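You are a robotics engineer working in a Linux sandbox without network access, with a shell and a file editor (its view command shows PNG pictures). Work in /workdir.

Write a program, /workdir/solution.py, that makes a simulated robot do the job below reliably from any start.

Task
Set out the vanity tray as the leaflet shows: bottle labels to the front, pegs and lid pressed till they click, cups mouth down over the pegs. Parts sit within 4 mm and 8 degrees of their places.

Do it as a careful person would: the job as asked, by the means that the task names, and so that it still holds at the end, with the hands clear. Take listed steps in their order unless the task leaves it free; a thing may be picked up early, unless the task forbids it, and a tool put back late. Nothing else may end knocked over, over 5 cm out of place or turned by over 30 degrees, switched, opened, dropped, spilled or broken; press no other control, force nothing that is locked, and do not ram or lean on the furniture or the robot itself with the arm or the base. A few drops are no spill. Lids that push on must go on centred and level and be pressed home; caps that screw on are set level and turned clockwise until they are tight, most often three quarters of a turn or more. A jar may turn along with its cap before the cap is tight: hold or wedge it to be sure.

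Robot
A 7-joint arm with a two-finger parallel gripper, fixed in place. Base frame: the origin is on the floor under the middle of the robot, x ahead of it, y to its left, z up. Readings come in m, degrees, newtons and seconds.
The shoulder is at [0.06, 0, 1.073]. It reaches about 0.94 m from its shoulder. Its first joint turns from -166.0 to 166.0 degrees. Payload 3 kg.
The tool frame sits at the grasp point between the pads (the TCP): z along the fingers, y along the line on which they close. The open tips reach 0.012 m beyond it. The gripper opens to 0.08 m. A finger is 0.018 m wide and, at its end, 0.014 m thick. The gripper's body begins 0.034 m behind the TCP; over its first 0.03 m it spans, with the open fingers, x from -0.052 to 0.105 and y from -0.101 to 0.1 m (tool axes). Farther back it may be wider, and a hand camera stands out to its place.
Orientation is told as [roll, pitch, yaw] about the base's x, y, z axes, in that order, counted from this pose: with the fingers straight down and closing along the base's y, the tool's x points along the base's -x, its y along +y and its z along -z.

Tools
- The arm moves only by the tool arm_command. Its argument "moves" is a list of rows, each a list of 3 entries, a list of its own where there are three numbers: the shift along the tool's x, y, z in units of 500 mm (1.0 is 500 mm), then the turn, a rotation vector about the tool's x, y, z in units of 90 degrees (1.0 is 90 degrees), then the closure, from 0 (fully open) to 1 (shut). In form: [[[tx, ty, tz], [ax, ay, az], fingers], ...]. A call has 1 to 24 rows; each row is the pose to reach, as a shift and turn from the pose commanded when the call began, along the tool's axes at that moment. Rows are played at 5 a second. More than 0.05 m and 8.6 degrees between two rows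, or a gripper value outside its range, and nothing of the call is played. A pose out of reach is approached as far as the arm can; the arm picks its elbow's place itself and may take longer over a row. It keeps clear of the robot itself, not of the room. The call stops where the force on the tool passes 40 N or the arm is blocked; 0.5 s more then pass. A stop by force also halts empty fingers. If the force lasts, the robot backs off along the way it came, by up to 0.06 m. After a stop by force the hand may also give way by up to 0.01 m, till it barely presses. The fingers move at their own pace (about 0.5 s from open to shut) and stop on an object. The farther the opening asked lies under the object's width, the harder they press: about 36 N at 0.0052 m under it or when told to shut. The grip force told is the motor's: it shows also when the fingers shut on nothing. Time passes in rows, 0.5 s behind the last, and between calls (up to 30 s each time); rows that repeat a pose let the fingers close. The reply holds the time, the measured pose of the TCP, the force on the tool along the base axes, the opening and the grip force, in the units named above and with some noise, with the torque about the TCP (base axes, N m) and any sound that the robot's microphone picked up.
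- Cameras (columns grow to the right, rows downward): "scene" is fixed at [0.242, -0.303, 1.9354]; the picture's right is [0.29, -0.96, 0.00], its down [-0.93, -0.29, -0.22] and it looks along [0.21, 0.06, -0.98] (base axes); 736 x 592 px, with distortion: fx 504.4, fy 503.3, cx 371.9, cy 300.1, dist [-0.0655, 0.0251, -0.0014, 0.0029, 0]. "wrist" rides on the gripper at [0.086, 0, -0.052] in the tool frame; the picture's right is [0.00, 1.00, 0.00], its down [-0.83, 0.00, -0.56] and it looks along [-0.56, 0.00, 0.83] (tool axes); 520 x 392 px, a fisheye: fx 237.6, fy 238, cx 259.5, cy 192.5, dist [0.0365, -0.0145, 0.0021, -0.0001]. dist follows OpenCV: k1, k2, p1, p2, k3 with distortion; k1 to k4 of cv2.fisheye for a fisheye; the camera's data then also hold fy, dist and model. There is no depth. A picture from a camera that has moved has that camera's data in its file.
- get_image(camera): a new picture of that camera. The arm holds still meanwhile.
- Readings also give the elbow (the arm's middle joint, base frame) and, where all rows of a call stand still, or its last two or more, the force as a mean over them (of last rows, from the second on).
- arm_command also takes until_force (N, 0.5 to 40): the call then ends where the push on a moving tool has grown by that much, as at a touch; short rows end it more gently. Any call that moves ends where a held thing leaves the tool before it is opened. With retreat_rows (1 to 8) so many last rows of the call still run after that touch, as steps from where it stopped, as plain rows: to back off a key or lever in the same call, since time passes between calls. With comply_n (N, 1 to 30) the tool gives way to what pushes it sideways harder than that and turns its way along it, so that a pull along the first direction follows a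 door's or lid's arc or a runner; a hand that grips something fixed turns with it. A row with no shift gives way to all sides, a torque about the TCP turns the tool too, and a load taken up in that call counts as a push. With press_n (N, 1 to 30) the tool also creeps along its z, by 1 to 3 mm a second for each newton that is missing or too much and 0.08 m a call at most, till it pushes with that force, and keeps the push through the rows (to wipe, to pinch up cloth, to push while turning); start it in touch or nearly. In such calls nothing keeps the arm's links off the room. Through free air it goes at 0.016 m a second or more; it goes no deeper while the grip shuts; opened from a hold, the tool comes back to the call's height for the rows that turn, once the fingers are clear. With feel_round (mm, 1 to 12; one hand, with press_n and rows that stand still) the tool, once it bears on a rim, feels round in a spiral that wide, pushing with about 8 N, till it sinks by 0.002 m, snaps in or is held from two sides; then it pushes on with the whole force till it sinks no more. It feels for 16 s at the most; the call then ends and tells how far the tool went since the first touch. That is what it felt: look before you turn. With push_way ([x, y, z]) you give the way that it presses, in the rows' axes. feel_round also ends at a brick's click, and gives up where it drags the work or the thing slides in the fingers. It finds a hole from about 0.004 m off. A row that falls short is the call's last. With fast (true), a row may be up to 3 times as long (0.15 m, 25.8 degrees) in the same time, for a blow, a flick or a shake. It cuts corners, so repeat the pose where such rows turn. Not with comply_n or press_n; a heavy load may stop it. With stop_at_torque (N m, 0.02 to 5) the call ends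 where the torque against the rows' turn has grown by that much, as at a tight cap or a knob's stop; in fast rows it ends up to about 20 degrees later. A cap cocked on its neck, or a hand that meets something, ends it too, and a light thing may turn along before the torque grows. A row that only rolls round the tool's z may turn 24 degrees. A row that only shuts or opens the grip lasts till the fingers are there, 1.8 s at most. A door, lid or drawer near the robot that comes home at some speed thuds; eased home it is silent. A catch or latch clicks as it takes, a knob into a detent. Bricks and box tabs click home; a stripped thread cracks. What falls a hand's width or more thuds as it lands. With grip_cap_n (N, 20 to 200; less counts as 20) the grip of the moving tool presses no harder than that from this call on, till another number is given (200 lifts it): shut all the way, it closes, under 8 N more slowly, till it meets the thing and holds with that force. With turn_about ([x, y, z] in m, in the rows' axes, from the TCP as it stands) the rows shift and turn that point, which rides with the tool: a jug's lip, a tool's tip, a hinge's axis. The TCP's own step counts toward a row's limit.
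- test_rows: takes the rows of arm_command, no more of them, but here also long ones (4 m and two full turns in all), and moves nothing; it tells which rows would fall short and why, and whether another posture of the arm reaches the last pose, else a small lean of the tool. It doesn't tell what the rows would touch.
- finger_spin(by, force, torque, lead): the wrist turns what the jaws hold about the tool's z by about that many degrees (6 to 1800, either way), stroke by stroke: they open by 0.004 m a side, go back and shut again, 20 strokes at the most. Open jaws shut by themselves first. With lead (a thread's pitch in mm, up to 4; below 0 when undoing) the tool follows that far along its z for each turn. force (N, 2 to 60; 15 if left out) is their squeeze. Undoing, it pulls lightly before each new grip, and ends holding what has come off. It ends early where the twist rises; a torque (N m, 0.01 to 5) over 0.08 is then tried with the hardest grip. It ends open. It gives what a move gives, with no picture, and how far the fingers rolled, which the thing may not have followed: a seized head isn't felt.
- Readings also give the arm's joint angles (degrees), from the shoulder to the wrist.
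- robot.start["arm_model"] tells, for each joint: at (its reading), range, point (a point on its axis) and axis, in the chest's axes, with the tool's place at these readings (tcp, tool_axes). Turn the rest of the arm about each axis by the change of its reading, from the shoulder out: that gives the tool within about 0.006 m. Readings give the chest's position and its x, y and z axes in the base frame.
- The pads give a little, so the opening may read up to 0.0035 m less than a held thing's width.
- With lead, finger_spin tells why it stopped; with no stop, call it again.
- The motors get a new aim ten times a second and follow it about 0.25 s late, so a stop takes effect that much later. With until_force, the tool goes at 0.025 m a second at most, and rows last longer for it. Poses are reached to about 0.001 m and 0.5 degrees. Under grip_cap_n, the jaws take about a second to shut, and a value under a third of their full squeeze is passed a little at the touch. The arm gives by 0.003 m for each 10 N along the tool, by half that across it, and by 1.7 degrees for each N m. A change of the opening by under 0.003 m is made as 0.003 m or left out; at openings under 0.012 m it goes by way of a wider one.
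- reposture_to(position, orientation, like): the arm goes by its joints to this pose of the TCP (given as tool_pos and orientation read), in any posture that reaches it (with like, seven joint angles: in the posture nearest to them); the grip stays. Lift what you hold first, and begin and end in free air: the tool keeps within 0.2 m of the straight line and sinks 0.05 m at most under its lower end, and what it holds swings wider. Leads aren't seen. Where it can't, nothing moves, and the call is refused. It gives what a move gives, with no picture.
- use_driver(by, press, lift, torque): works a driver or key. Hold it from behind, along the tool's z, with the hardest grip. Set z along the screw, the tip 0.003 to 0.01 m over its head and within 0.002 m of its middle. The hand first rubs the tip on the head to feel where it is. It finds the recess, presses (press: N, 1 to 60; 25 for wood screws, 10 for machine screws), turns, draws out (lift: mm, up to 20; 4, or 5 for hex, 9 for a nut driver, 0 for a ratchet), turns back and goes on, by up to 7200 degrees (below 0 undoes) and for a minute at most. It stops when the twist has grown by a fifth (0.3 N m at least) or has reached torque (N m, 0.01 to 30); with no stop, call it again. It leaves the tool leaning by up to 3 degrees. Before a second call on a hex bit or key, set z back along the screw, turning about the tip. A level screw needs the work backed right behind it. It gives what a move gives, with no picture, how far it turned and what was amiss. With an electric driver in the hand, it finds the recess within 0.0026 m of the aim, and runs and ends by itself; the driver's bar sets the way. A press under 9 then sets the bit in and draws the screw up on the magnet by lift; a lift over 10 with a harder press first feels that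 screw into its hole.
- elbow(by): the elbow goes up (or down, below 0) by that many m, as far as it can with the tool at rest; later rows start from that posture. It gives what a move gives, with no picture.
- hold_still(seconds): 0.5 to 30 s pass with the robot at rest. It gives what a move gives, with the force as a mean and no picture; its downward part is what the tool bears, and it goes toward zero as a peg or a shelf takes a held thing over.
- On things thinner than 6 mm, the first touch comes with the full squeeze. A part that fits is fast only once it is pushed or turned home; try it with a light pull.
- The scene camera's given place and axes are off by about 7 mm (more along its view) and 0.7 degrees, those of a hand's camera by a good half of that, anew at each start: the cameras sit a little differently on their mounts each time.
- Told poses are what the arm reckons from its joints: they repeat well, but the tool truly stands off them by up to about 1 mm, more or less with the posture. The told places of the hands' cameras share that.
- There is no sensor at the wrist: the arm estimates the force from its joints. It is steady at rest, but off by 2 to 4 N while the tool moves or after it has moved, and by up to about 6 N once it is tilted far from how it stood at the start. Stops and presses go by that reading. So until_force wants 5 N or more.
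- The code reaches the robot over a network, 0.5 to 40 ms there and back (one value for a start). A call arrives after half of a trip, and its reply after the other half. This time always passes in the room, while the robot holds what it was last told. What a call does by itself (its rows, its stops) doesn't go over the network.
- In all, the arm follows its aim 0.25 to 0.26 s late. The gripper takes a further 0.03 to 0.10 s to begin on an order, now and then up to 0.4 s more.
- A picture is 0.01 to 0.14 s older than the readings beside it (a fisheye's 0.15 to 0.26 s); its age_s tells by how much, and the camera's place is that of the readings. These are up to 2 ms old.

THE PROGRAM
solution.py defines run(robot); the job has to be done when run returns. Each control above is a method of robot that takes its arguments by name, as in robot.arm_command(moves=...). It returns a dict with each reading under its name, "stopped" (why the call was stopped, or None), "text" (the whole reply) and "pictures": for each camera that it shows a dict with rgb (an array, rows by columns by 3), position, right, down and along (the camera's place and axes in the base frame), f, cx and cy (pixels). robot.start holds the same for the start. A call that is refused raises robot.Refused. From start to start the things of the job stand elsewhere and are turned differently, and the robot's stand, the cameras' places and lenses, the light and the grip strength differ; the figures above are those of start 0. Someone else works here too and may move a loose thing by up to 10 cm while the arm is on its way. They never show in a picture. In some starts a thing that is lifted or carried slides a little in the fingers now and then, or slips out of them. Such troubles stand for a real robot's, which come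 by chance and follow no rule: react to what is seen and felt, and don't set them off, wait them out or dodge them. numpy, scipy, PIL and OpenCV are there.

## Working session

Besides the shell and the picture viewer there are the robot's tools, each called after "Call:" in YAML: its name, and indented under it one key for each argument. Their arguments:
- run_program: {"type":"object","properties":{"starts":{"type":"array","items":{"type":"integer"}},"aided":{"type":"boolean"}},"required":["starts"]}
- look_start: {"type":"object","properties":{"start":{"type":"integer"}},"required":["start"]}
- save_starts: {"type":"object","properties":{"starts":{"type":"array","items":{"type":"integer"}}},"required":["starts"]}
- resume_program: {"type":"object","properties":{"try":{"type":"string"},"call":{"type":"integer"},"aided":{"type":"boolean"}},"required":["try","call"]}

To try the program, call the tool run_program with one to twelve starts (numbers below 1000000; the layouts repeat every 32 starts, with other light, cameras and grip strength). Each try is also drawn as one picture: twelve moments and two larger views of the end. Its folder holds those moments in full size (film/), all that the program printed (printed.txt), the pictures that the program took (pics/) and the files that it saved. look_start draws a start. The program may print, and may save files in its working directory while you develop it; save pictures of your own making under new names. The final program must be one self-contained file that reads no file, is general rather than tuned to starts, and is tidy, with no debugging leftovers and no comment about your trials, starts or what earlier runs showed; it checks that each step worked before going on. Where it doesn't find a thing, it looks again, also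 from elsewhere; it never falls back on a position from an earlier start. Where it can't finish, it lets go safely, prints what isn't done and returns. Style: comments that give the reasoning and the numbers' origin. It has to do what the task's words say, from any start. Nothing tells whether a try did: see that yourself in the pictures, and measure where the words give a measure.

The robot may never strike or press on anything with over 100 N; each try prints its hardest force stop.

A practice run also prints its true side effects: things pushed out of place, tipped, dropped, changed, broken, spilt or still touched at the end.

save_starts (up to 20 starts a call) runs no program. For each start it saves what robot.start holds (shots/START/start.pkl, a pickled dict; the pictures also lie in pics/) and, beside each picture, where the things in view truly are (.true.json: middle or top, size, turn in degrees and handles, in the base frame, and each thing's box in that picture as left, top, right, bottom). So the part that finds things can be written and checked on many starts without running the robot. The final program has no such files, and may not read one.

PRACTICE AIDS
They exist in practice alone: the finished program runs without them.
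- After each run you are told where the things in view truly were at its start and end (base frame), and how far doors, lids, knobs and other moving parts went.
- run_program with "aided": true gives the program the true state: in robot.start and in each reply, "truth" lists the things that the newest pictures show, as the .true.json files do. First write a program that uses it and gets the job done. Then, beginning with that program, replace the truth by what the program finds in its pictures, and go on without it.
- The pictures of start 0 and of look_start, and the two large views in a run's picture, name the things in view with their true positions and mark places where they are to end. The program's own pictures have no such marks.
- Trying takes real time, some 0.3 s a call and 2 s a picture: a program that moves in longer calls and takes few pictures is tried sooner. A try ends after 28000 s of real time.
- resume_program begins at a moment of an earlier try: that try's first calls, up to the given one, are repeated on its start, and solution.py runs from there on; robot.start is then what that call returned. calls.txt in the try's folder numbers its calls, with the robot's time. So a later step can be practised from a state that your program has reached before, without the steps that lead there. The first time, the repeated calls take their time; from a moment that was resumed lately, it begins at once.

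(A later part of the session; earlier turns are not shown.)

```bash
cd /workdir && cat src/c_parts.py
```

```text
# ----------------------------------------------------------------------------------------------
# The set. Sizes (mm) and colours were measured on the parts; fronts are towards their own -y.
# ----------------------------------------------------------------------------------------------

COUNTER = 0.74          # the counter's nominal height; the calibration measures it anew
TRAY_TOP, TRAY_FLOOR = 20, 10
CADDY_TOP, CELL_FLOOR = 62, 5
DISH_TOP, DISH_FLOOR = 22, 14
PEG_X = (93.8, 174.4)
BOTTLE_X = (-84.1, -39.1, 5.9, 50.9)
BACK_ROW, FRONT_ROW, SLOT = 40.1, -49.7, (144.1, -54.6)
# The caddy's cells: x, y, length, width.
CELLS = {"yellow carton": (-23.2, -13.4, 42.5, 19), "pink carton": (23.2, -13.4, 42.5, 19),
         "teal kit": (-31.3, 12.6, 28.4, 19.6), "comb": (0, 12.6, 28.4, 15.7),
         "orange kit": (31.3, 12.6, 28.4, 19.6)}


def tray_shape():
    shape = Shape().solid(rectangle(440, 180, 0), rectangle(440, 180, TRAY_TOP))
    shape.outline(rectangle(438, 179, TRAY_TOP - 0.7), spare=12, spacing=12)
    rounds = [(30, -174, BACK_ROW), (25, 22.9, BACK_ROW)] + [(38.6, x, BACK_ROW) for x in PEG_X]
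    levels = (TRAY_FLOOR, TRAY_TOP + 5)
    for radius, x, y in rounds + [(15, x, FRONT_ROW) for x in BOTTLE_X]:
        shape.ring(radius, TRAY_TOP, x, y, hollow=True)
        shape.solid(*(circle(radius, z, x, y, sides=12) for z in levels), cut=True)
    for length, width, x, y in [(102.2, 60.2, -74, BACK_ROW), (84.2, 58.2, -164, FRONT_ROW),
                                (62, 4.7, *SLOT)]:
        shape.outline(rectangle(length, width, TRAY_TOP, x, y), hollow=True, spacing=4)
        shape.solid(*(rectangle(length, width, z, x, y) for z in levels), cut=True)
    return shape


def caddy_shape():
    foot, top = rectangle(99.6, 57.6, 0), rectangle(99.6, 57.6, CADDY_TOP)
    shape = Shape().solid(foot, top).outline(foot, spare=5).outline(top, spare=5)
    for x, y, length, width in CELLS.values():
        shape.outline(rectangle(length, width, CADDY_TOP, x, y), hollow=True)
    return shape


def rack_shape():
    shape = Shape().box(309, 49, 35, spare=5)
    for x in (-45, 12):                             # two cells that stay empty
        shape.outline(rectangle(41.5, 17.5, 35, x), hollow=True)
    return shape


def on_leaflet(*places):
    """Points of the sheet, which leans back by 30 degrees, from their x and their way up it."""
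    return np.array([(x, up * np.cos(60 * DEG), 6.6 + up * np.sin(60 * DEG)) for x, up in places])


def leaflet_shape():
    face = on_leaflet((-210, 0), (210, 0), (210, 300), (-210, 300))
    return Shape().solid(face, rectangle(420, 170, 0, y=83)).outline(face, spacing=12)


def dispenser_shape():
    shape = Shape().lathe([(28.8, 0), (28.8, 115), (25, 127), (16, 138), (16, 152.5), (4, 152.5),
                           (4, 179), (11.7, 179), (11.7, 189.5)],
                          [(28.8, 1), (16, 152.5), (11.7, 179), (11.7, 189.5)])
    shape.solid(rectangle(7.6, 27, 184, y=-23.5), rectangle(1, 27, 187.5, y=-23.5))     # the spout
    for x in (-3.8, 3.8):
        shape.line((x, -11, 184), (x, -37, 184), spacing=1.5)
    return shape


def jar_shape():
    shape = Shape().lathe([(24, 0), (24, 55)], [(24, 0), (23.9, 55), (17.8, 45.2)])     # the last: its cotton pads
    return shape.solid(circle(21, 45, sides=20), circle(21, 60, sides=20), cut=True)


def sign_shape():
    shape = Shape().box(59.2, 3, 79.6, foot=0.4)    # its rounded edges make it look smaller than it is
    for x in (-30, 30):     # seen edge on, as it is in the hand, only its ends tell where it is
        for z in (0, 80):
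            shape.line((x, -1.5, z), (x, 1.5, z), spare=0.9, spacing=0.7)
    return shape


def dish_shape():
    shape = Shape().solid(rectangle(82, 56, 0), rectangle(82, 56, DISH_FLOOR))
    for length, width, x, y in [(9, 56, -36.5, 0), (9, 56, 36.5, 0), (82, 9, 0, -23.5), (82, 9, 0, 23.5)]:
        shape.solid(rectangle(length, width, DISH_FLOOR, x, y), rectangle(length, width, DISH_TOP, x, y))
    for length, width, z in [(82, 56, 0), (81.5, 55.5, 21.5), (65, 39, 21)]:
        shape.outline(rectangle(length, width, z), spare=6)
    return shape


@dataclass
class Hold:
    """A way to take a part from above. At yaw 0 the fingers close along its y, the camera at -x."""
    width: float            # of the part between the pads
    tips: float             # how low the finger tips go on it
    yaws: tuple = tuple(range(0, 360, 15))
    x: float = 0
    slack: float = 0        # how far the hand may also be off that place, along the pads
    spare: float = 6        # between each open pad and the part
    cost: float = 0
    final: bool = True      # fit for seating the part, not only for setting it aside
    tilts: tuple = (0, 8, -8, 16, -16, 24, -24, 32, -32, 40, -40, 48, -48, 56, -56)


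ACROSS, LENGTHWISE = (0, 180), (90, 270)
ON_SIDE, ON_A_FACE = ((90, 0),), ((90, 90), (90, 0))


@dataclass(eq=False)
class Kind:
    """What all parts of one sort share."""
    shape: Shape
    period: float           # the turn (degrees) after which its form is the same; 0 if it is round
    core: list              # inner points at which its colour shows from above
    holds: list = ()
    wobble: float = 0       # the planner's cost of standing it on the bare counter
    squeeze: float = 200    # the most that the fingers may press it with (N); 200 is no limit
    dent: float = 0         # if even 20 N would crush it: how far the fingers may press it in
    alike: tuple = (0,)     # the turns (degrees) after which it looks nearly the same from afar
    lies: tuple = ()        # how it can lie once it has fallen over: tipped and spun by so many degrees
    waists: tuple = ()      # the places (mm) along its axis where it can be gripped then ...
    flanks: tuple = ()      # ... and where its colour shows, if a label is at those

    @property
    def length(self):
        return self.shape.corners()[:, 2].max()

    def middle(self, T):
        return transform(T, self.length / 2 * UP)

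    def end_for_end(self, T):
        return T @ pose(self.length * UP, rotation((0, np.pi, 0)))

    def doubles(self, T):
        """T, and the poses that look nearly the same from afar."""
        spun = [T @ upright(0, 0, 0, turn * DEG) for turn in self.alike]
        return spun + [self.end_for_end(T)] * bool(lying(T) and self.shape.cones)

    def colour_points(self, T):
        """Where its colour shows when it is at T."""
        points = np.outer(self.flanks or self.waists, UP) if lying(T) and self.waists else self.core
        return transform(T, np.reshape(points, (-1, 3)) * MM)

    def resting(self, tip=0, spin=0, level=0):
        """Its pose over the origin: spun about its axis, tipped towards x, and borne at this level (mm)."""
        T = pose(axes=rotation((0, tip * DEG, 0)) @ rotation(spin * DEG * UP))
        corners = transform(T, self.shape.corners())
        low, high = corners.min(0), corners.max(0)
        return shifted(T, (-(low[0] + high[0]) / 2, 0, level * MM - low[2]))


def along_x(z, *places):
    return [(x, 0, z) for x in places]


def round_z(radius, z):
    return circle(radius, z, sides=4).tolist()


def turned(profile, rings):
    return Shape().lathe(profile, rings)


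TRAY = Kind(tray_shape(), 360, [])
LEAFLET = Kind(leaflet_shape(), 360,        # its colour is that of its darkest pictures
               on_leaflet((100, 36), (145, 36), (190, 36), (-15, 29), (55, 20), (-160, 136)))
RACK = Kind(rack_shape(), 360, along_x(34, -148, -74, -16, 148))
BLOCK = Kind(Shape().box(99.5, 39.5, 20), 180, along_x(20, -42, 0, 42))
PEG = Kind(turned([(4.8, 0), (4.8, 6), (7.8, 6), (7.8, 58.6), (5, 61.8)],
                  [(4.6, 0.1), (7.6, 6.2), (7.8, 58.6), (5, 61.8)]), 0,
           along_x(52, -3, 3) + along_x(36, -3, 3), [Hold(16, 42, slack=6)], wobble=4,
           lies=ON_SIDE, waists=(53, 46, 36, 26))
CUP = Kind(turned([(36, 0), (36, 4), (34.3, 4), (26.3, 85.3)], [(26.3, 85.3), (33.6, 12.5)]), 0,
           round_z(14, 84), [Hold(59, 52, slack=5)], dent=4, lies=((96.8, 0),), waists=(62, 50))
JAR = Kind(jar_shape(), 0, round_z(22, 54),
           [Hold(48, 37, slack=6), Hold(48, 44, cost=0.5)], lies=ON_SIDE, waists=(46, 30))
LID = Kind(turned([(16.8, 0), (17, 9), (23.5, 9), (23.5, 12.6), (7.9, 12.6), (7.9, 26.2), (5.9, 28.2)],
                  [(16.8, 0.2), (23.5, 9.1), (23.4, 12.9), (7.9, 26.2), (5.9, 28.2)]), 0,
           round_z(15, 11), [Hold(16, 14.8)], lies=((139, 0),), waists=(10.8,))
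CADDY = Kind(caddy_shape(), 360, along_x(CADDY_TOP - 1, -47, -15, 15, 47),
             [Hold(58, 44, ACROSS, slack=20), Hold(58, 52, ACROSS, slack=20, cost=1),
              Hold(58, 44, ACROSS, slack=42, cost=2, final=False)], alike=(0, 180))
CARTON = Kind(Shape().box(39.8, 16, 100, foot=1.5), 180, along_x(100, -12, 0, 12),
              [Hold(16, 80, ACROSS, slack=12), Hold(40, 80, LENGTHWISE, cost=1),
               Hold(16, 90, ACROSS, slack=18, cost=2, final=False),
               Hold(40, 90, LENGTHWISE, slack=6, cost=2, final=False)],
              squeeze=20, lies=ON_A_FACE, waists=(88, 70, 55, 40))
KIT = Kind(Shape().box(26, 17, 190, foot=1.5), 180, along_x(190, -6, 6), [Hold(17, 168, ACROSS)], wobble=4, squeeze=20,
           lies=ON_A_FACE, waists=(176, 150, 105, 80, 50))
COMB = Kind(Shape().box(26, 13, 150, foot=1.5), 180, along_x(120, -6, 6), [Hold(13, 131, ACROSS)], wobble=4, squeeze=20,
            lies=ON_A_FACE, waists=(137, 110, 75, 45))
DISPENSER = Kind(dispenser_shape(), 360, round_z(8, 152) + round_z(5, 188),
                 [Hold(23.4, 174, LENGTHWISE), Hold(23.4, 174, (70, 110, 250, 290), cost=0.5)],
                 alike=tuple(range(0, 360, 4)), lies=ON_SIDE, waists=(104, 85), flanks=(5, 132, 146, 184))
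DISH = Kind(dish_shape(), 180, along_x(22, -37, -15, 15, 37),
            [Hold(9, 17, LENGTHWISE, x, slack=7, tilts=(0, 8, -8, 16, -16)) for x in (-36.5, 36.5)]
            + [Hold(56, 8, ACROSS, slack=22)])
SOAP = Kind(Shape().box(52.3, 30.5, 19.5, foot=1.2, spare=5), 180, along_x(20, -16, 0, 16),
            [Hold(54, 9.5, LENGTHWISE, slack=7), Hold(34, 9.5, ACROSS, slack=15),
             Hold(34, 12.5, ACROSS, slack=15, cost=3)])
# A bottle is seated with the camera before its label, so that the label's way can be measured.
BOTTLE = Kind(turned([(14, 0), (14, 63), (10.4, 67), (10.4, 83.5)], [(13.9, 1.5), (10, 83.5)]), 0, round_z(3, 82),
              [Hold(20, 68, (90,), spare=4), Hold(20, 68, (75, 105), spare=4, cost=0.5),
               Hold(20, 68, (60, 120), spare=4, cost=2), Hold(20, 68, final=False)],
              lies=ON_SIDE, waists=(76, 54, 34, 14), flanks=(76, 70, 12))
SIGN = Kind(sign_shape(), 180, along_x(79.2, -18, 0, 18), [Hold(3, 62, ACROSS)], wobble=np.inf,
            lies=((90, 90),), waists=(72, 56, 20))


@dataclass(eq=False)
class Thing:
    name: str
    kind: Kind
    colour: tuple = None    # as View.tint gives it
    home: tuple = None      # a part that comes in a holder: the holder's name, and x and z in it
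    seat: tuple = None      # what it goes into: that thing's name, and x, y and z of its foot there
    depth: float = 10       # how far its foot goes under the rim of its seat
    turns: tuple = (0,)     # the ways (degrees) that it may face in its seat
    clicks: bool = False    # whether it has to be pressed home ...
    clicked: bool = False   # ... and whether that has been heard
    covers: str = None      # what must be in place under it
    lines: list = ()        # a bottle: the height (mm) and half width (degrees) of each line of print
    pose: np.ndarray = None
    host: "Thing" = None    # what it stands in now
    seated: bool = False
    failed: tuple = ()      # the grips that led to trouble
    label: np.ndarray = 0   # a bottle: the misfit of each turn of its label, from all pictures so far


@dataclass
class Place:
    """Where a part can stand: in the frame of the thing that holds it, or else on the counter."""
    local: np.ndarray
    host: Thing = None
    depth: float = 0        # how far (m) its foot goes under the host's rim

    @property
    def pose(self):
        return self.local if self.host is None else self.host.pose @ self.local

    def snug(self, kind):
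        """Whether a part of this kind has so little play here that it may land on the rim."""
        return self.host is not None and kind not in (CUP, SOAP)


WHITE, BLACK, YELLOW = (0, -0.02, 0), (0.02, -0.04, -1.4), (0.08, -0.56, -0.15)


def make_things():
    """The furniture, and then the parts in the leaflet's order."""
    any_way, either = tuple(range(0, 360, 15)), (0, 180)

    def on_tray(x, y, z=TRAY_FLOOR):
        return "tray", x, y, z

    def in_caddy(name, kind, colour, home=None):
        return Thing(name, kind, colour, home and ("rack", home, 5),
                     ("caddy", *CELLS[name][:2], CELL_FLOOR), CADDY_TOP - CELL_FLOOR, either)

    sides = list(zip(("left", "right"), (-25, 25), PEG_X))
    bottles = [("shampoo", (0.35, -0.33, -0.1), [(37.7, 52)]), ("conditioner", WHITE, [(37.5, 50)]),
               ("shower gel", (-0.36, -0.32, -0.4), [(40, 45), (34.5, 21)]),
               ("body lotion", (-0.21, 0.32, -0.2), [(39.7, 28), (34.5, 37)])]
    return {thing.name: thing for thing in [
        Thing("tray", TRAY), Thing("leaflet", LEAFLET, (0.03, -0.06, -0.9)),
        Thing("rack", RACK, (0.2, -0.24, -0.3)), Thing("peg block", BLOCK, (0.19, -0.2, -0.42)),
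        *[Thing(f"{side} peg", PEG, (0.2, -0.5, -0.45), ("peg block", home, 14),
                on_tray(x, BACK_ROW, 4), 6, any_way, clicks=True) for side, home, x in sides],
        *[Thing(f"{side} cup", CUP, WHITE, seat=on_tray(x, BACK_ROW), turns=any_way, covers=f"{side} peg")
          for side, _, x in sides],
        Thing("jar", JAR, (-0.1, -0.06, -0.6), seat=on_tray(22.9, BACK_ROW), turns=any_way),
        Thing("lid", LID, (0.2, -0.21, -0.36), None, ("jar", 0, 0, 47.5), 7.5, any_way, clicks=True),
        Thing("caddy", CADDY, BLACK, seat=on_tray(-74, BACK_ROW)),
        in_caddy("yellow carton", CARTON, YELLOW),
        in_caddy("pink carton", CARTON, (0.25, 0.05, -0.12)),
        # With both kits beside it, in the rack or in the caddy, the hand can't get down to the comb.
        in_caddy("orange kit", KIT, (0.37, -0.3, -0.12), home=51),
        in_caddy("comb", COMB, (-0.06, -0.03, -0.6), home=85),
        in_caddy("teal kit", KIT, (-0.5, 0.12, -0.3), home=125),
        Thing("dispenser", DISPENSER, BLACK, seat=on_tray(-174, BACK_ROW)),
        Thing("dish", DISH, WHITE, seat=on_tray(-164, FRONT_ROW), turns=either),
        Thing("soap", SOAP, (0.12, 0.26, -0.2), None, ("dish", 0, 0, DISH_FLOOR), DISH_TOP - DISH_FLOOR, either),
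        *[Thing(name, BOTTLE, colour, seat=on_tray(x, FRONT_ROW), lines=[(49.7, 37), *title, (27, 25)])
          for (name, colour, title), x in zip(bottles, BOTTLE_X)],
        Thing("sign", SIGN, (0.03, -0.09, -0.15), ("rack", -112, 5), on_tray(*SLOT))]}
```

```bash
cd /workdir && cat src/d_find.py
```

```text
# ----------------------------------------------------------------------------------------------
# Finding things
# ----------------------------------------------------------------------------------------------

# Ratings. Things in their true places get 0.3 to 0.9, chance matches with other things seldom over 0.25.
GONE, FOUND, SURE, PLAIN = 0.12, 0.2, 0.28, 0.55


def note(*words):
    print(*words)


def likeness(tints, colour):
    """From 0 to 1. Shade and gloss change brightness a lot, and strong colours more than pale ones."""
    spread = 0.075 + 0.1 * np.hypot(*colour[:2])
    apart = np.maximum(tints, np.float32([-1, -1, BLACK[2]])) - np.float32(colour)
    return np.exp(-0.5 * ((apart / np.float32([spread, spread, 0.55])) ** 2).sum(-1))


def hue_match(tints, colour):
    """From 0 to 1. It keeps what is merely grey, like the tray or a shadow, from passing for a pale colour."""
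    hue = np.subtract(colour, WHITE)[:2]
    if np.linalg.norm(hue) < 0.055:
        return 1
    return np.clip(2 * (tints[..., :2] - WHITE[:2]) @ hue / (hue @ hue), 0.2, 1)


def colour_match(colour, points, views, others=()):
    """How well the pictures show this colour at these points."""
    tints = np.vstack([view.tints_at(points[view.clear(points, others)]) for view in views])
    return likeness(tints, colour).mean() if len(tints) else 0.0


class Search:
    """Seeks things on a patch of the counter.

    The pictures are laid on level planes. On the plane at the height of a thing's top, that top
    shows in its true form and in the same place in all of them, while everything else blurs."""

    def __init__(self, views, frame, size, cell, others=()):
        self.views, self.frame, self.cell, self.others = views, frame, cell, list(others)
        x, y = (np.arange(-side / 2, side / 2, cell) for side in size)
        self.grid = np.stack(np.meshgrid(x, y, 0.0), -1)[:, :, 0].astype(np.float32)
        self.planes = {}
        self.terrain = Terrain(self.others, frame[2, 3])

    def plane(self, height):
        """At this height (mm): the edges, as doubled directions, and the tints."""
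        if height not in self.planes:
            points = transform(self.frame, self.grid + height * MM * UP)
            total = np.full(points.shape[:2], 0.3, np.float32)
            edges, tints = np.zeros(total.shape, np.complex64), np.zeros(points.shape, np.float32)
            for view in self.views:
                sparse = points[1::3, 1::3]
                clear = view.clear(sparse.reshape(-1, 3), self.others).reshape(sparse.shape[:2])
                if not clear.any():
                    continue
                distance = np.linalg.norm(sparse - view.eye, axis=2)
                # A picture counts by the pixels that it spends on the place.
                weight = clear * (view.eye[2] - sparse[..., 2]).clip(0) / distance ** 3
                weight = cv2.resize(weight.astype(np.float32), points.shape[1::-1])
                blur = 0.35 * self.cell * view.focal[0] / max(distance[clear].min(), 0.1)
                image = cv2.GaussianBlur(view.rgb, (0, 0), max(blur, 0.6))
                laid = view.sample(view.project(points)[0], image)
                slope = (cv2.Sobel(laid, -1, 1, 0) + 1j * cv2.Sobel(laid, -1, 0, 1)) / 8
                doubled = (slope ** 2).mean(2)
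                # Shadows make broad slopes, edges narrow ones; the grain's are up to about 1.5.
                sharp = cv2.morphologyEx(np.sqrt(np.abs(doubled)), cv2.MORPH_TOPHAT, np.ones((5, 5))) ** 2
                edges += weight * doubled / (np.abs(doubled) + 1e-6) * sharp / (sharp + 1.5 ** 2)
                tints += weight[..., None] * view.tint(laid)
                total += weight
            self.planes[height] = edges / total, tints / total[..., None]
        return self.planes[height]

    def scan(self, thing, rest, turn):
        """Slides and turns the resting thing over the patch: the (score, pose) of each peak."""
        kind, eye = thing.kind, transform(inverse(rest), 0.4 * UP)
        points, tangents, _ = kind.shape.edges(eye)
        tangents = tangents @ rest[:3, :3].T
        crown = np.flatnonzero(~kind.shape.hides(eye, points, -0.4 * MM) & (np.abs(tangents[:, 2]) < 0.7))
        crown = crown[::len(crown) // 90 + 1]
        points, tangents, core = transform(rest, points[crown]), tangents[crown], kind.colour_points(rest)
        size = np.linalg.norm(points[:, :2], axis=1).max()
        turn = turn or (np.pi if lying(rest) else kind.period * DEG / 2)
        yaws = np.arange(-turn, turn, 1.5 * self.cell / size) if turn else [0.0]
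        pad = int(size / self.cell) + 3
        rows, columns = self.grid.shape[:2]

        def padded(image):
            return np.pad(cv2.GaussianBlur(image.astype(np.float32), (0, 0), 0.7), pad)

        def windows(images, samples):
            corners = (np.rint(samples[:, :2] / self.cell).astype(int) + pad).tolist()
            return [image[row:row + rows, column:column + columns] for image, (column, row) in zip(images, corners)]

        def at_levels(samples, make):
            levels = [3 * round(z / MM / 3) for z in samples[:, 2]]
            images = {z: padded(make(*self.plane(z))) for z in set(levels)}
            return [images[z] for z in levels]

        real, imaginary = (at_levels(points, lambda edges, _: part(edges)) for part in (np.real, np.imag))
        colours = at_levels(core, lambda _, seen: likeness(seen, thing.colour) ** 0.5 * hue_match(seen, thing.colour))
        best, best_yaw = np.full((rows, columns), -1.0, np.float32), np.zeros((rows, columns))
        for yaw in yaws:
            axes = rotation(yaw * UP).T
            x, y, _ = (tangents @ axes).T
            score = np.zeros((rows, columns), np.float32)
            for images, factors in ((real, y * y - x * x), (imaginary, -2 * x * y)):
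                for window, factor in zip(windows(images, points @ axes), factors / len(points)):
                    cv2.scaleAdd(window, factor, score, score)
            if len(core):
                score *= sum(windows(colours, core @ axes)) / len(core)
            best_yaw[score > best] = yaw
            best = np.maximum(best, score)
        peaks = np.argwhere((best == cv2.dilate(best, np.ones((7, 7), np.uint8))) & (best > 0.01))
        peaks = sorted(map(tuple, peaks), key=lambda at: -best[at])[:20]
        return [(best[at], self.frame @ upright(*self.grid[at], best_yaw[at]) @ rest) for at in peaks]

    def candidates(self, thing, count, rests=(np.eye(4),), turn=None):
        """The likeliest poses of the thing, resting in one of these ways and turned by up to turn."""
        peaks = [peak for rest in rests for peak in self.scan(thing, rest, turn)]
        return [T for _, T in sorted(peaks, key=lambda peak: -peak[0])[:count]]


def ways_to_rest(kind):
    """The poses in which a thing may be found over a point of the counter, in groups by likelihood."""
    yield [kind.resting()] * (kind is not SIGN)
    if kind.holds:
        on_tray = (TRAY_FLOOR, TRAY_TOP)
        yield [kind.resting(*lie) for lie in kind.lies]
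        yield [kind.resting(*lie, level) for lie in kind.lies + ((0, 0),) * (kind is not SIGN) for level in on_tray]
        # With one end up on something, in steps that the search can tell apart.
        length = kind.length / MM
        slopes = np.degrees(np.arcsin(np.arange(12, min(0.7 * length, 110), 12) / length))
        yield [kind.resting(tip + side * slope, spin, level) for tip, spin in kind.lies
               for slope in slopes for side in (-1, 1) for level in (0, TRAY_TOP - 4)
               ] + [kind.resting(90, 90 + roll) for roll in (-20, 20) if kind is SIGN]


def leanings(kind, T):
    """Poses of a thing that leans, with its top where it is when it stands at T."""
    top = pose(kind.length * UP)
    return [T @ top @ pose(axes=rotation(lean * DEG * way)) @ inverse(top)
            for lean in (6, 12, 19, 27) for way in circle(1, 0, sides=8)]


def top_first(kind, T, views, others):
    """A lying part's pose, turned end for end if need be. The long boxes have yellow tops, and
    the others have their names printed near their tops."""
    width, thickness, length = np.ptp(kind.shape.corners(), axis=0)
    turned = kind.end_for_end(T)
    if kind.shape.cones:
        note("   ends", [sum(view.confirms(kind.shape, each, others) for view in views) for each in (T, turned)])
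        return max(T, turned, key=lambda each: sum(view.confirms(kind.shape, each, others) for view in views))
    if kind in (KIT, COMB):
        top = [(length - 2 * MM) * UP]
        return max(T, turned, key=lambda each: colour_match(YELLOW, transform(each, top), views, others))
    marks = np.zeros(2)
    for view, side in product(views, (-1, 1)):
        across, along = np.meshgrid(np.linspace(-0.35, 0.35, 15) * width, np.linspace(0.76, 0.85, 9) * length)
        ends = transform(T, [np.stack([across, 0 * across + side * thickness / 2, z], -1)
                             for z in (along, length - along)])
        sight = view.eye - ends.mean((0, 1, 2))
        if view.clear(ends[:, ::4, ::7].reshape(-1, 3), others).all():
            weight = max(side * T[:3, 1] @ unit(sight) - 0.2, 0) / (sight @ sight)
            marks += weight * view.tints_at(ends)[..., 2].std(2).mean(1)
    note("   marks", marks)
    return T if marks[0] >= marks[1] else turned


ROUND_ABOUT = np.arange(0, 360, 2) * DEG       # a bottle's wall, counted from its -y ...
LABEL_LEVELS = np.arange(21.0, 57.0, 0.5)       # ... and the heights (mm) of its label


def label_band(half_width):
    """For each turn of the label: where round the wall a centred mark of this half width is."""
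    apart = np.abs(wrap(ROUND_ABOUT[:, None] - ROUND_ABOUT)) / DEG
    return np.clip((half_width - apart) / 6 + 0.5, 0, 1)


def unrolled(T, view, others):
    """The wall of a bottle at T, laid flat: its tints, its print, and how squarely each column shows."""
    normals = np.stack([np.sin(ROUND_ABOUT), -np.cos(ROUND_ABOUT), 0 * ROUND_ABOUT], 1)
    wall = transform(T, (13.9 * normals[:, None] + LABEL_LEVELS[:, None] * UP) * MM)
    facing = (unit(view.eye - wall.mean(1)) * (normals @ T[:3, :3].T)).sum(1)
    clear = view.clear(wall[:, 4::8].reshape(-1, 3), others).reshape(len(wall), -1).all(1)
    tints = view.tints_at(wall)
    # Print is darker than the blank paper over and under it, whatever the shading.
    ink = cv2.morphologyEx(cv2.GaussianBlur(tints[..., 2], (0, 0), 1.5), cv2.MORPH_BLACKHAT, np.ones((1, 19)))
    return tints, ink, facing * clear


def label_misfit(bottle, view, others):
    """For each turn of the label: how badly that would explain a picture from afar.

    The label is pale paper that reaches 62 degrees to either side; on the white bottle only its
    lines of print show."""
    tints, ink, facing = unrolled(bottle.pose, view, others)
    # A column counts by the square of the pixels that a degree of it takes up.
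    weight = (facing > 0.25) * (0.1 * facing / np.linalg.norm(view.eye - bottle.pose[:3, 3] - 0.04 * UP)) ** 2

    def compare(seen, half_width):
        return (label_band(half_width) - seen.clip(0, 1)) ** 2 @ weight

    if bottle.colour != WHITE:
        own = np.array(bottle.colour[:2])
        return 3 * compare(1.6 - 2 * np.median(tints[..., :2], 1) @ own / (own @ own), 62)
    lines = [(grey_closing(ink[:, np.abs(LABEL_LEVELS - level) < 2.6].max(1), 5, mode="wrap"), half_width)
             for level, half_width in bottle.lines]
    return sum(compare((line - 0.02) / 0.06, half_width - 2) for line, half_width in lines)


def label_turn(bottle, sightings, others):
    """The label's turn from close by, in (view, bottle's pose) pairs; None if its print does not show."""
    expected = sum(label_band(half_width)[..., None] * np.exp(-0.5 * ((LABEL_LEVELS - level) / 1.5) ** 2)
                   for level, half_width in bottle.lines)[..., 5:-7].reshape(len(ROUND_ABOUT), -1)
    match = 0
    for view, T in sightings:
        _, ink, facing = unrolled(T, view, others)
        ink = ink[:, 5:-7]      # without the paper's edges
        weight = np.repeat(np.clip(facing / max(facing.max(), 0.3) - 0.4, 0, 0.25), ink.shape[1]) + 1e-9
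        weight /= weight.sum()
        seen, wanted = ink.ravel() - ink.ravel() @ weight, expected - (expected @ weight)[:, None]
        match += wanted @ (weight * seen) / np.sqrt((wanted ** 2 @ weight + 1e-3) * (seen ** 2 @ weight + 1e-6))
    # A label that faces the camera correlates by 0.6 to 0.9, a bare wall by under 0.3.
    return wrap(ROUND_ABOUT[match.argmax()]) if match.max() > 0.5 * len(sightings) else None


def tipped_in_slot(place):
    """The poses of the sign when it has tipped till it lies against a side of its slot."""
    return [place.pose @ stepped([0, play / 2, 0, play / place.depth, 0, 0]) for play in (-1.7 * MM, 1.7 * MM)]


def caught(kind, place):
    """The poses in which a part can come to rest at its place without being properly in."""
    if kind is SIGN and place.host:
        # It can also stick with one corner in its slot, which is 62 mm long, and its edge on the slot's end.
        cocked = [np.eye(4)]
        for side, slope in product((-1, 1), np.radians(range(12, 44, 6))):
            inside = min(place.depth / np.sin(slope), 62 * MM * np.cos(slope))
            cocked.append(pose((side * 31 * MM, 0, place.depth), rotation((0, -side * slope, 0)))
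                          @ pose((side * (30 * MM - inside), 0, 0)))
        return [T @ turn for T in tipped_in_slot(place) for turn in cocked]
    half = kind.shape.corners()[:, :2].max(0)
    if half.min() < 15 * MM or not 0 < place.depth < 12 * MM:
        return []           # a slim part would fall either in or over
    poses = []
    for way in np.array([(1, 0, 0), (-1, 0, 0), (0, 1, 0), (0, -1, 0)]):    # the side that is up on the rim
        reach = half @ np.abs(way[:2])
        tipped = pose(-reach * way, rotation(np.cross(way, UP) * np.arcsin(place.depth / (2 * reach))))
        poses.append(place.pose @ tipped @ pose((reach + 2.5 * MM) * way))
    return poses


def least(misfit):
    """The index of the best turn. Where several fit alike, as on a side not yet seen, the middle one."""
    return (gaussian_filter1d(misfit, 1, mode="wrap") + 0.02 * gaussian_filter1d(misfit, 20, mode="wrap")).argmin()


@dataclass
class Sighting:
    pose: np.ndarray = None
    rating: float = 0
    host: Thing = None      # what the thing seems to stand in


def likeliest(*sightings):
    return max(sightings, key=lambda sighting: sighting.rating, default=Sighting())


class World:
    """What is known of where things are."""

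    def __init__(self):
        self.things = make_things()
        self.tray = self.things["tray"]
        self.counter = COUNTER
        self.extent = None      # the part of the counter on which things were found
        self.carried = None

    def standing(self, *but):
        return [thing for thing in self.things.values()
                if thing.pose is not None and thing is not self.carried and thing not in but]

    def obstacles(self, *but):
        return [(thing.kind.shape, thing.pose) for thing in self.standing(*but)]

    def terrain(self, *but):
        return Terrain(self.obstacles(*but), self.counter)

    def put(self, thing, T):
        """Sets a thing's pose, and with it those of all that stands in it."""
        for other in self.contents(thing):
            self.put(other, T @ inverse(thing.pose) @ other.pose)
        thing.pose = T

    def seats(self, thing):
        host, *place = thing.seat
        return [Place(upright(*np.array(place) * MM, turn * DEG), self.things[host], thing.depth * MM)
                for turn in thing.turns]

    def ready_for(self, thing):
        """Whether what the part goes into, or over, is in place."""
        needed = self.things[thing.covers or thing.seat[0]]
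        return needed is self.tray or needed.seated

    def check_seat(self, thing):
        """Notes whether the part is where it belongs, by somewhat less than the task allows."""
        def sits_in(seat):
            turn = lean_of(thing.pose) if len(thing.turns) > 2 else gap(thing.pose, seat.pose)[1]
            off = np.linalg.norm(thing.kind.middle(thing.pose) - thing.kind.middle(seat.pose))
            return off < 3.8 * MM and turn < 7 * DEG

        thing.seated = (bool(thing.seat) and self.ready_for(thing) and (thing.clicked or not thing.clicks)
                        and any(map(sits_in, self.seats(thing))))
        if thing.seated:
            thing.host = self.things[thing.seat[0]]

    def contents(self, thing):
        return [other for other in self.things.values() if other.host is thing]

    def forget(self, thing):
        thing.pose = None
        for each in [thing] + self.contents(thing):
            each.host, each.seated = None, False

    def refine(self, thing, T, views, doubt=3 * MM, free=False):
        """Fits a resting thing that is within about doubt of T: its pose and a rating from 0 to 1.
        If free, its height and lean are as doubtful as its place."""
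        kind, others = thing.kind, self.obstacles(thing)
        corners = transform(T, kind.shape.corners())
        middle = (corners.min(0) + corners.max(0)) / 2
        views = sorted((view for view in views if view.project(corners)[1].any()),
                       key=lambda view: np.linalg.norm(view.eye - middle))[:7]
        if not views:
            return T, 0.0
        reach = np.clip(1.5 * doubt * views[0].focal[0] / np.linalg.norm(views[0].eye - middle), 3, 14)
        size = np.linalg.norm(corners[:, :2] - middle[:2], axis=1).max()
        turn = doubt / size if kind.period or lean_of(T) > 10 * DEG else 0
        if kind is SIGN and lean_of(T) < 20 * DEG:
            turn = 0.2 * DEG    # its slot tells its turn better than its own edges do
        # The slim things that come in holders have play there, and may lean.
        height, lean = 0.5 * MM, 1.5 * DEG if thing.home or lean_of(T) > 2 * DEG else 0
        if free:
            height, lean = doubt, 5 * DEG
        elif abs(lean_of(T) - 90 * DEG) < 0.1 * DEG:    # it lies flat on something level
            height, lean = 0.1 * MM, 0
        T, fit = fit_pose(kind.shape, T, views, [doubt, doubt, height, lean, lean, turn],
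                          np.rint(np.geomspace(reach, 2, 4 + 3 * free)), others)
        colour = colour_match(thing.colour, kind.colour_points(T), views, others) if thing.colour else 1
        return T, fit.support * colour * min(fit.count / 30, 1)

    def realign(self, host, views):
        """Measures anew, from close by, what a part is about to be set into."""
        start, doubt = host.pose, 1.5 * MM
        if host.seated:     # what it holds may hide it, but it has little play in its pocket
            self.realign(host.host, views)
            start, doubt = min((seat.pose for seat in self.seats(host)), key=lambda T: gap(T, host.pose)[1]), 0.7 * MM
        self.put(host, self.refine(host, start, views, doubt)[0])
        note("  host", host.name, 1000 * (host.pose[:3, 3] - start[:3, 3]))

    def vacant(self, thing, T):
        """Whether no other thing is known to be where this one would be."""
        inner = transform(T, thing.kind.shape.corners().mean(0)[None])
        return not any(shape.hides(transform(inverse(at), inner + MM), transform(inverse(at), inner), 0)[0]
                       for shape, at in self.obstacles(thing, *self.contents(thing)))

    def best(self, thing, guesses, views, doubt=3 * MM):
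        rated = [self.refine(thing, T, views, doubt) for T in guesses]
        return max(rated, key=lambda pair: pair[1], default=(None, 0.0))

    def missing(self, things, view):
        """Those of these things whose places the picture shows well, but not them."""
        gone = []
        for thing in things:
            others = self.obstacles(thing)
            core = thing.kind.colour_points(thing.pose)
            if (len(core) and np.linalg.norm(core.mean(0) - view.eye) < 0.33 and view.clear(core, others).mean() > 0.7
                    and len(view.visible_edges(thing.kind.shape, thing.pose, others)[0]) >= 30):
                rating = self.refine(thing, thing.pose, [view])[1]
                if rating < 0.25: note(f"   review {thing.name} {rating:.2f} at {np.linalg.norm(core.mean(0) - view.eye):.2f}", _n())
                if rating < GONE:
                    gone.append(thing)
        return gone

    def home(self, thing):
        holder, x, z = thing.home
        return Place(pose((x * MM, 0, z * MM)), self.things[holder], 0.03)

    def search_for(self, thing, search, groups=4):
        """The likeliest pose on the patch. The odder a pose, the more it has to show."""
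        kind, doubt = thing.kind, 1.2 * search.cell

        def sighting(guess, oddness, free=False):
            T, rating = self.refine(thing, guess, search.views, doubt, free)
            return Sighting(T, rating * (1 if search.terrain.bears(kind, T) else 0.7) - oddness)

        best, guesses = Sighting(), []
        for oddness, rests in zip(0.03 * np.arange(groups), ways_to_rest(kind)):
            new = [T for T in search.candidates(thing, 12, rests) if self.vacant(thing, T)][:8]
            found = likeliest(*(sighting(T, oddness) for T in new))
            note(f"   search {thing.name} {oddness:.2f} {len(rests)} {found.rating:.2f}")
            best = likeliest(best, found)
            if best.rating > PLAIN and not lying(best.pose):
                return best
            if new:
                guesses += [found.pose] + (new[:6] if lying(found.pose) else leanings(kind, found.pose))
        if groups > 3 and kind.holds:   # it may be propped on a rim, or lean on another part
            found = likeliest(*(sighting(T, 0.1, free=True) for T in guesses))
            note(f"   search free {found.rating:.2f}")
            best = likeliest(best, found)
        return best

    def search_round(self, thing, near, views):
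        """Seeks a thing within 14 cm of this pose."""
        kind = thing.kind
        size = np.linalg.norm(kind.shape.corners()[:, :2], axis=1).max()
        cell = np.clip(size / 25, 2.5 * MM, 5 * MM)
        there = Sighting(*self.refine(thing, near, views, 1.2 * cell), thing.host)
        note(f"   relocate {thing.name} there {there.rating:.2f}")
        if thing.host and there.rating > FOUND and gap(there.pose, thing.pose)[0] < 4 * MM:
            return there
        patch = (0.28 + max(2 * size, kind.length),) * 2
        others = self.obstacles(thing, *self.contents(thing))
        search = Search(views, upright(*kind.middle(near)[:2], self.counter), patch, cell, others)
        options = [self.search_for(thing, search)]
        if search.terrain.bears(kind, there.pose):
            options.append(Sighting(there.pose, there.rating - 0.03 * lying(near)))
        # It may have fallen back into its holder, or into its seat.
        for place in ([self.home(thing)] if thing.home else []) + (self.seats(thing)[:1] if thing.seat else []):
            if place.host.pose is not None and gap(place.pose, near)[0] < 0.14:
                T, rating = self.best(thing, [place.pose] + caught(kind, place), views, 1.5 * MM)
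                options.append(Sighting(T, rating + 0.03, place.host))
        return likeliest(*options)

    def whole_counter(self, views, *but):
        return Search(views, self.tray.pose @ pose((0, 0.03, 0)), (1.36, 0.66), 2.5 * MM, self.obstacles(*but))

    def accept(self, thing, sighting, views):
        """Takes a sighting for true, and settles what the thing's form leaves open."""
        T, last, kind = sighting.pose, thing.pose, thing.kind
        if lying(T):
            T = top_first(kind, T, views, self.obstacles(thing))
            if kind is SIGN:
                thing.turns = (0, 180)      # its faces are printed alike
        elif last is not None and not lying(last):
            # Of the turns that look alike, the nearest: what stands in the thing has not changed sides.
            turn = yaw_of(T) - yaw_of(last)
            T = T @ upright(0, 0, 0, (wrap(turn, kind.period * DEG) if kind.period else 0) - turn)
        if last is None or gap(T, last)[0] > 4 * MM:
            thing.seated, thing.clicked, thing.label = False, False, 0
        thing.host = sighting.host
        self.put(thing, T)
        self.read_label(thing, views)

    def read_label(self, thing, views):
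        """Adds these pictures to what is known of a bottle's label, and turns its pose to match."""
        if thing.kind is BOTTLE and not thing.seated and not lying(thing.pose):
            misfit = thing.label + sum(label_misfit(thing, view, self.obstacles(thing)) for view in views)
            thing.label = np.roll(misfit, -least(misfit))
            thing.pose = thing.pose @ upright(0, 0, 0, ROUND_ABOUT[least(misfit)])

    def take_stock(self, views):
        """Finds the things that have no pose yet, standing as they were handed out."""
        def settle(thing, sighting):
            if sighting.rating < 0.3: note("found", thing.name, round(sighting.rating, 2))
            if sighting.rating > FOUND:
                self.accept(thing, sighting, views)

        leaflet = self.things["leaflet"]
        if leaflet.pose is None:    # it stands behind the tray, facing the front
            search = Search(views, self.tray.pose @ pose((0.1, 0.25, 0)), (1.0, 0.4), 5 * MM, self.obstacles())
            settle(leaflet, Sighting(*self.best(leaflet, search.candidates(leaflet, 3, turn=35 * DEG), views, 8 * MM)))
        # White things show faintly on the white counter, so they are sought once the rest is masked.
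        for white in (False, True):
            search = self.whole_counter(views)
            for thing in self.things.values():
                if thing.pose is None and thing is not leaflet and (thing.colour == WHITE) == white:
                    home = thing.home and self.home(thing)
                    if home and home.host.pose is not None:
                        guesses, doubt = (tipped_in_slot(home), 0.2 * MM) if thing.kind is SIGN else ([], 2 * MM)
                        settle(thing, Sighting(*self.best(thing, [home.pose] + guesses, views, doubt), home.host))
                    if thing.pose is None:
                        settle(thing, self.search_for(thing, search, groups=1))
```

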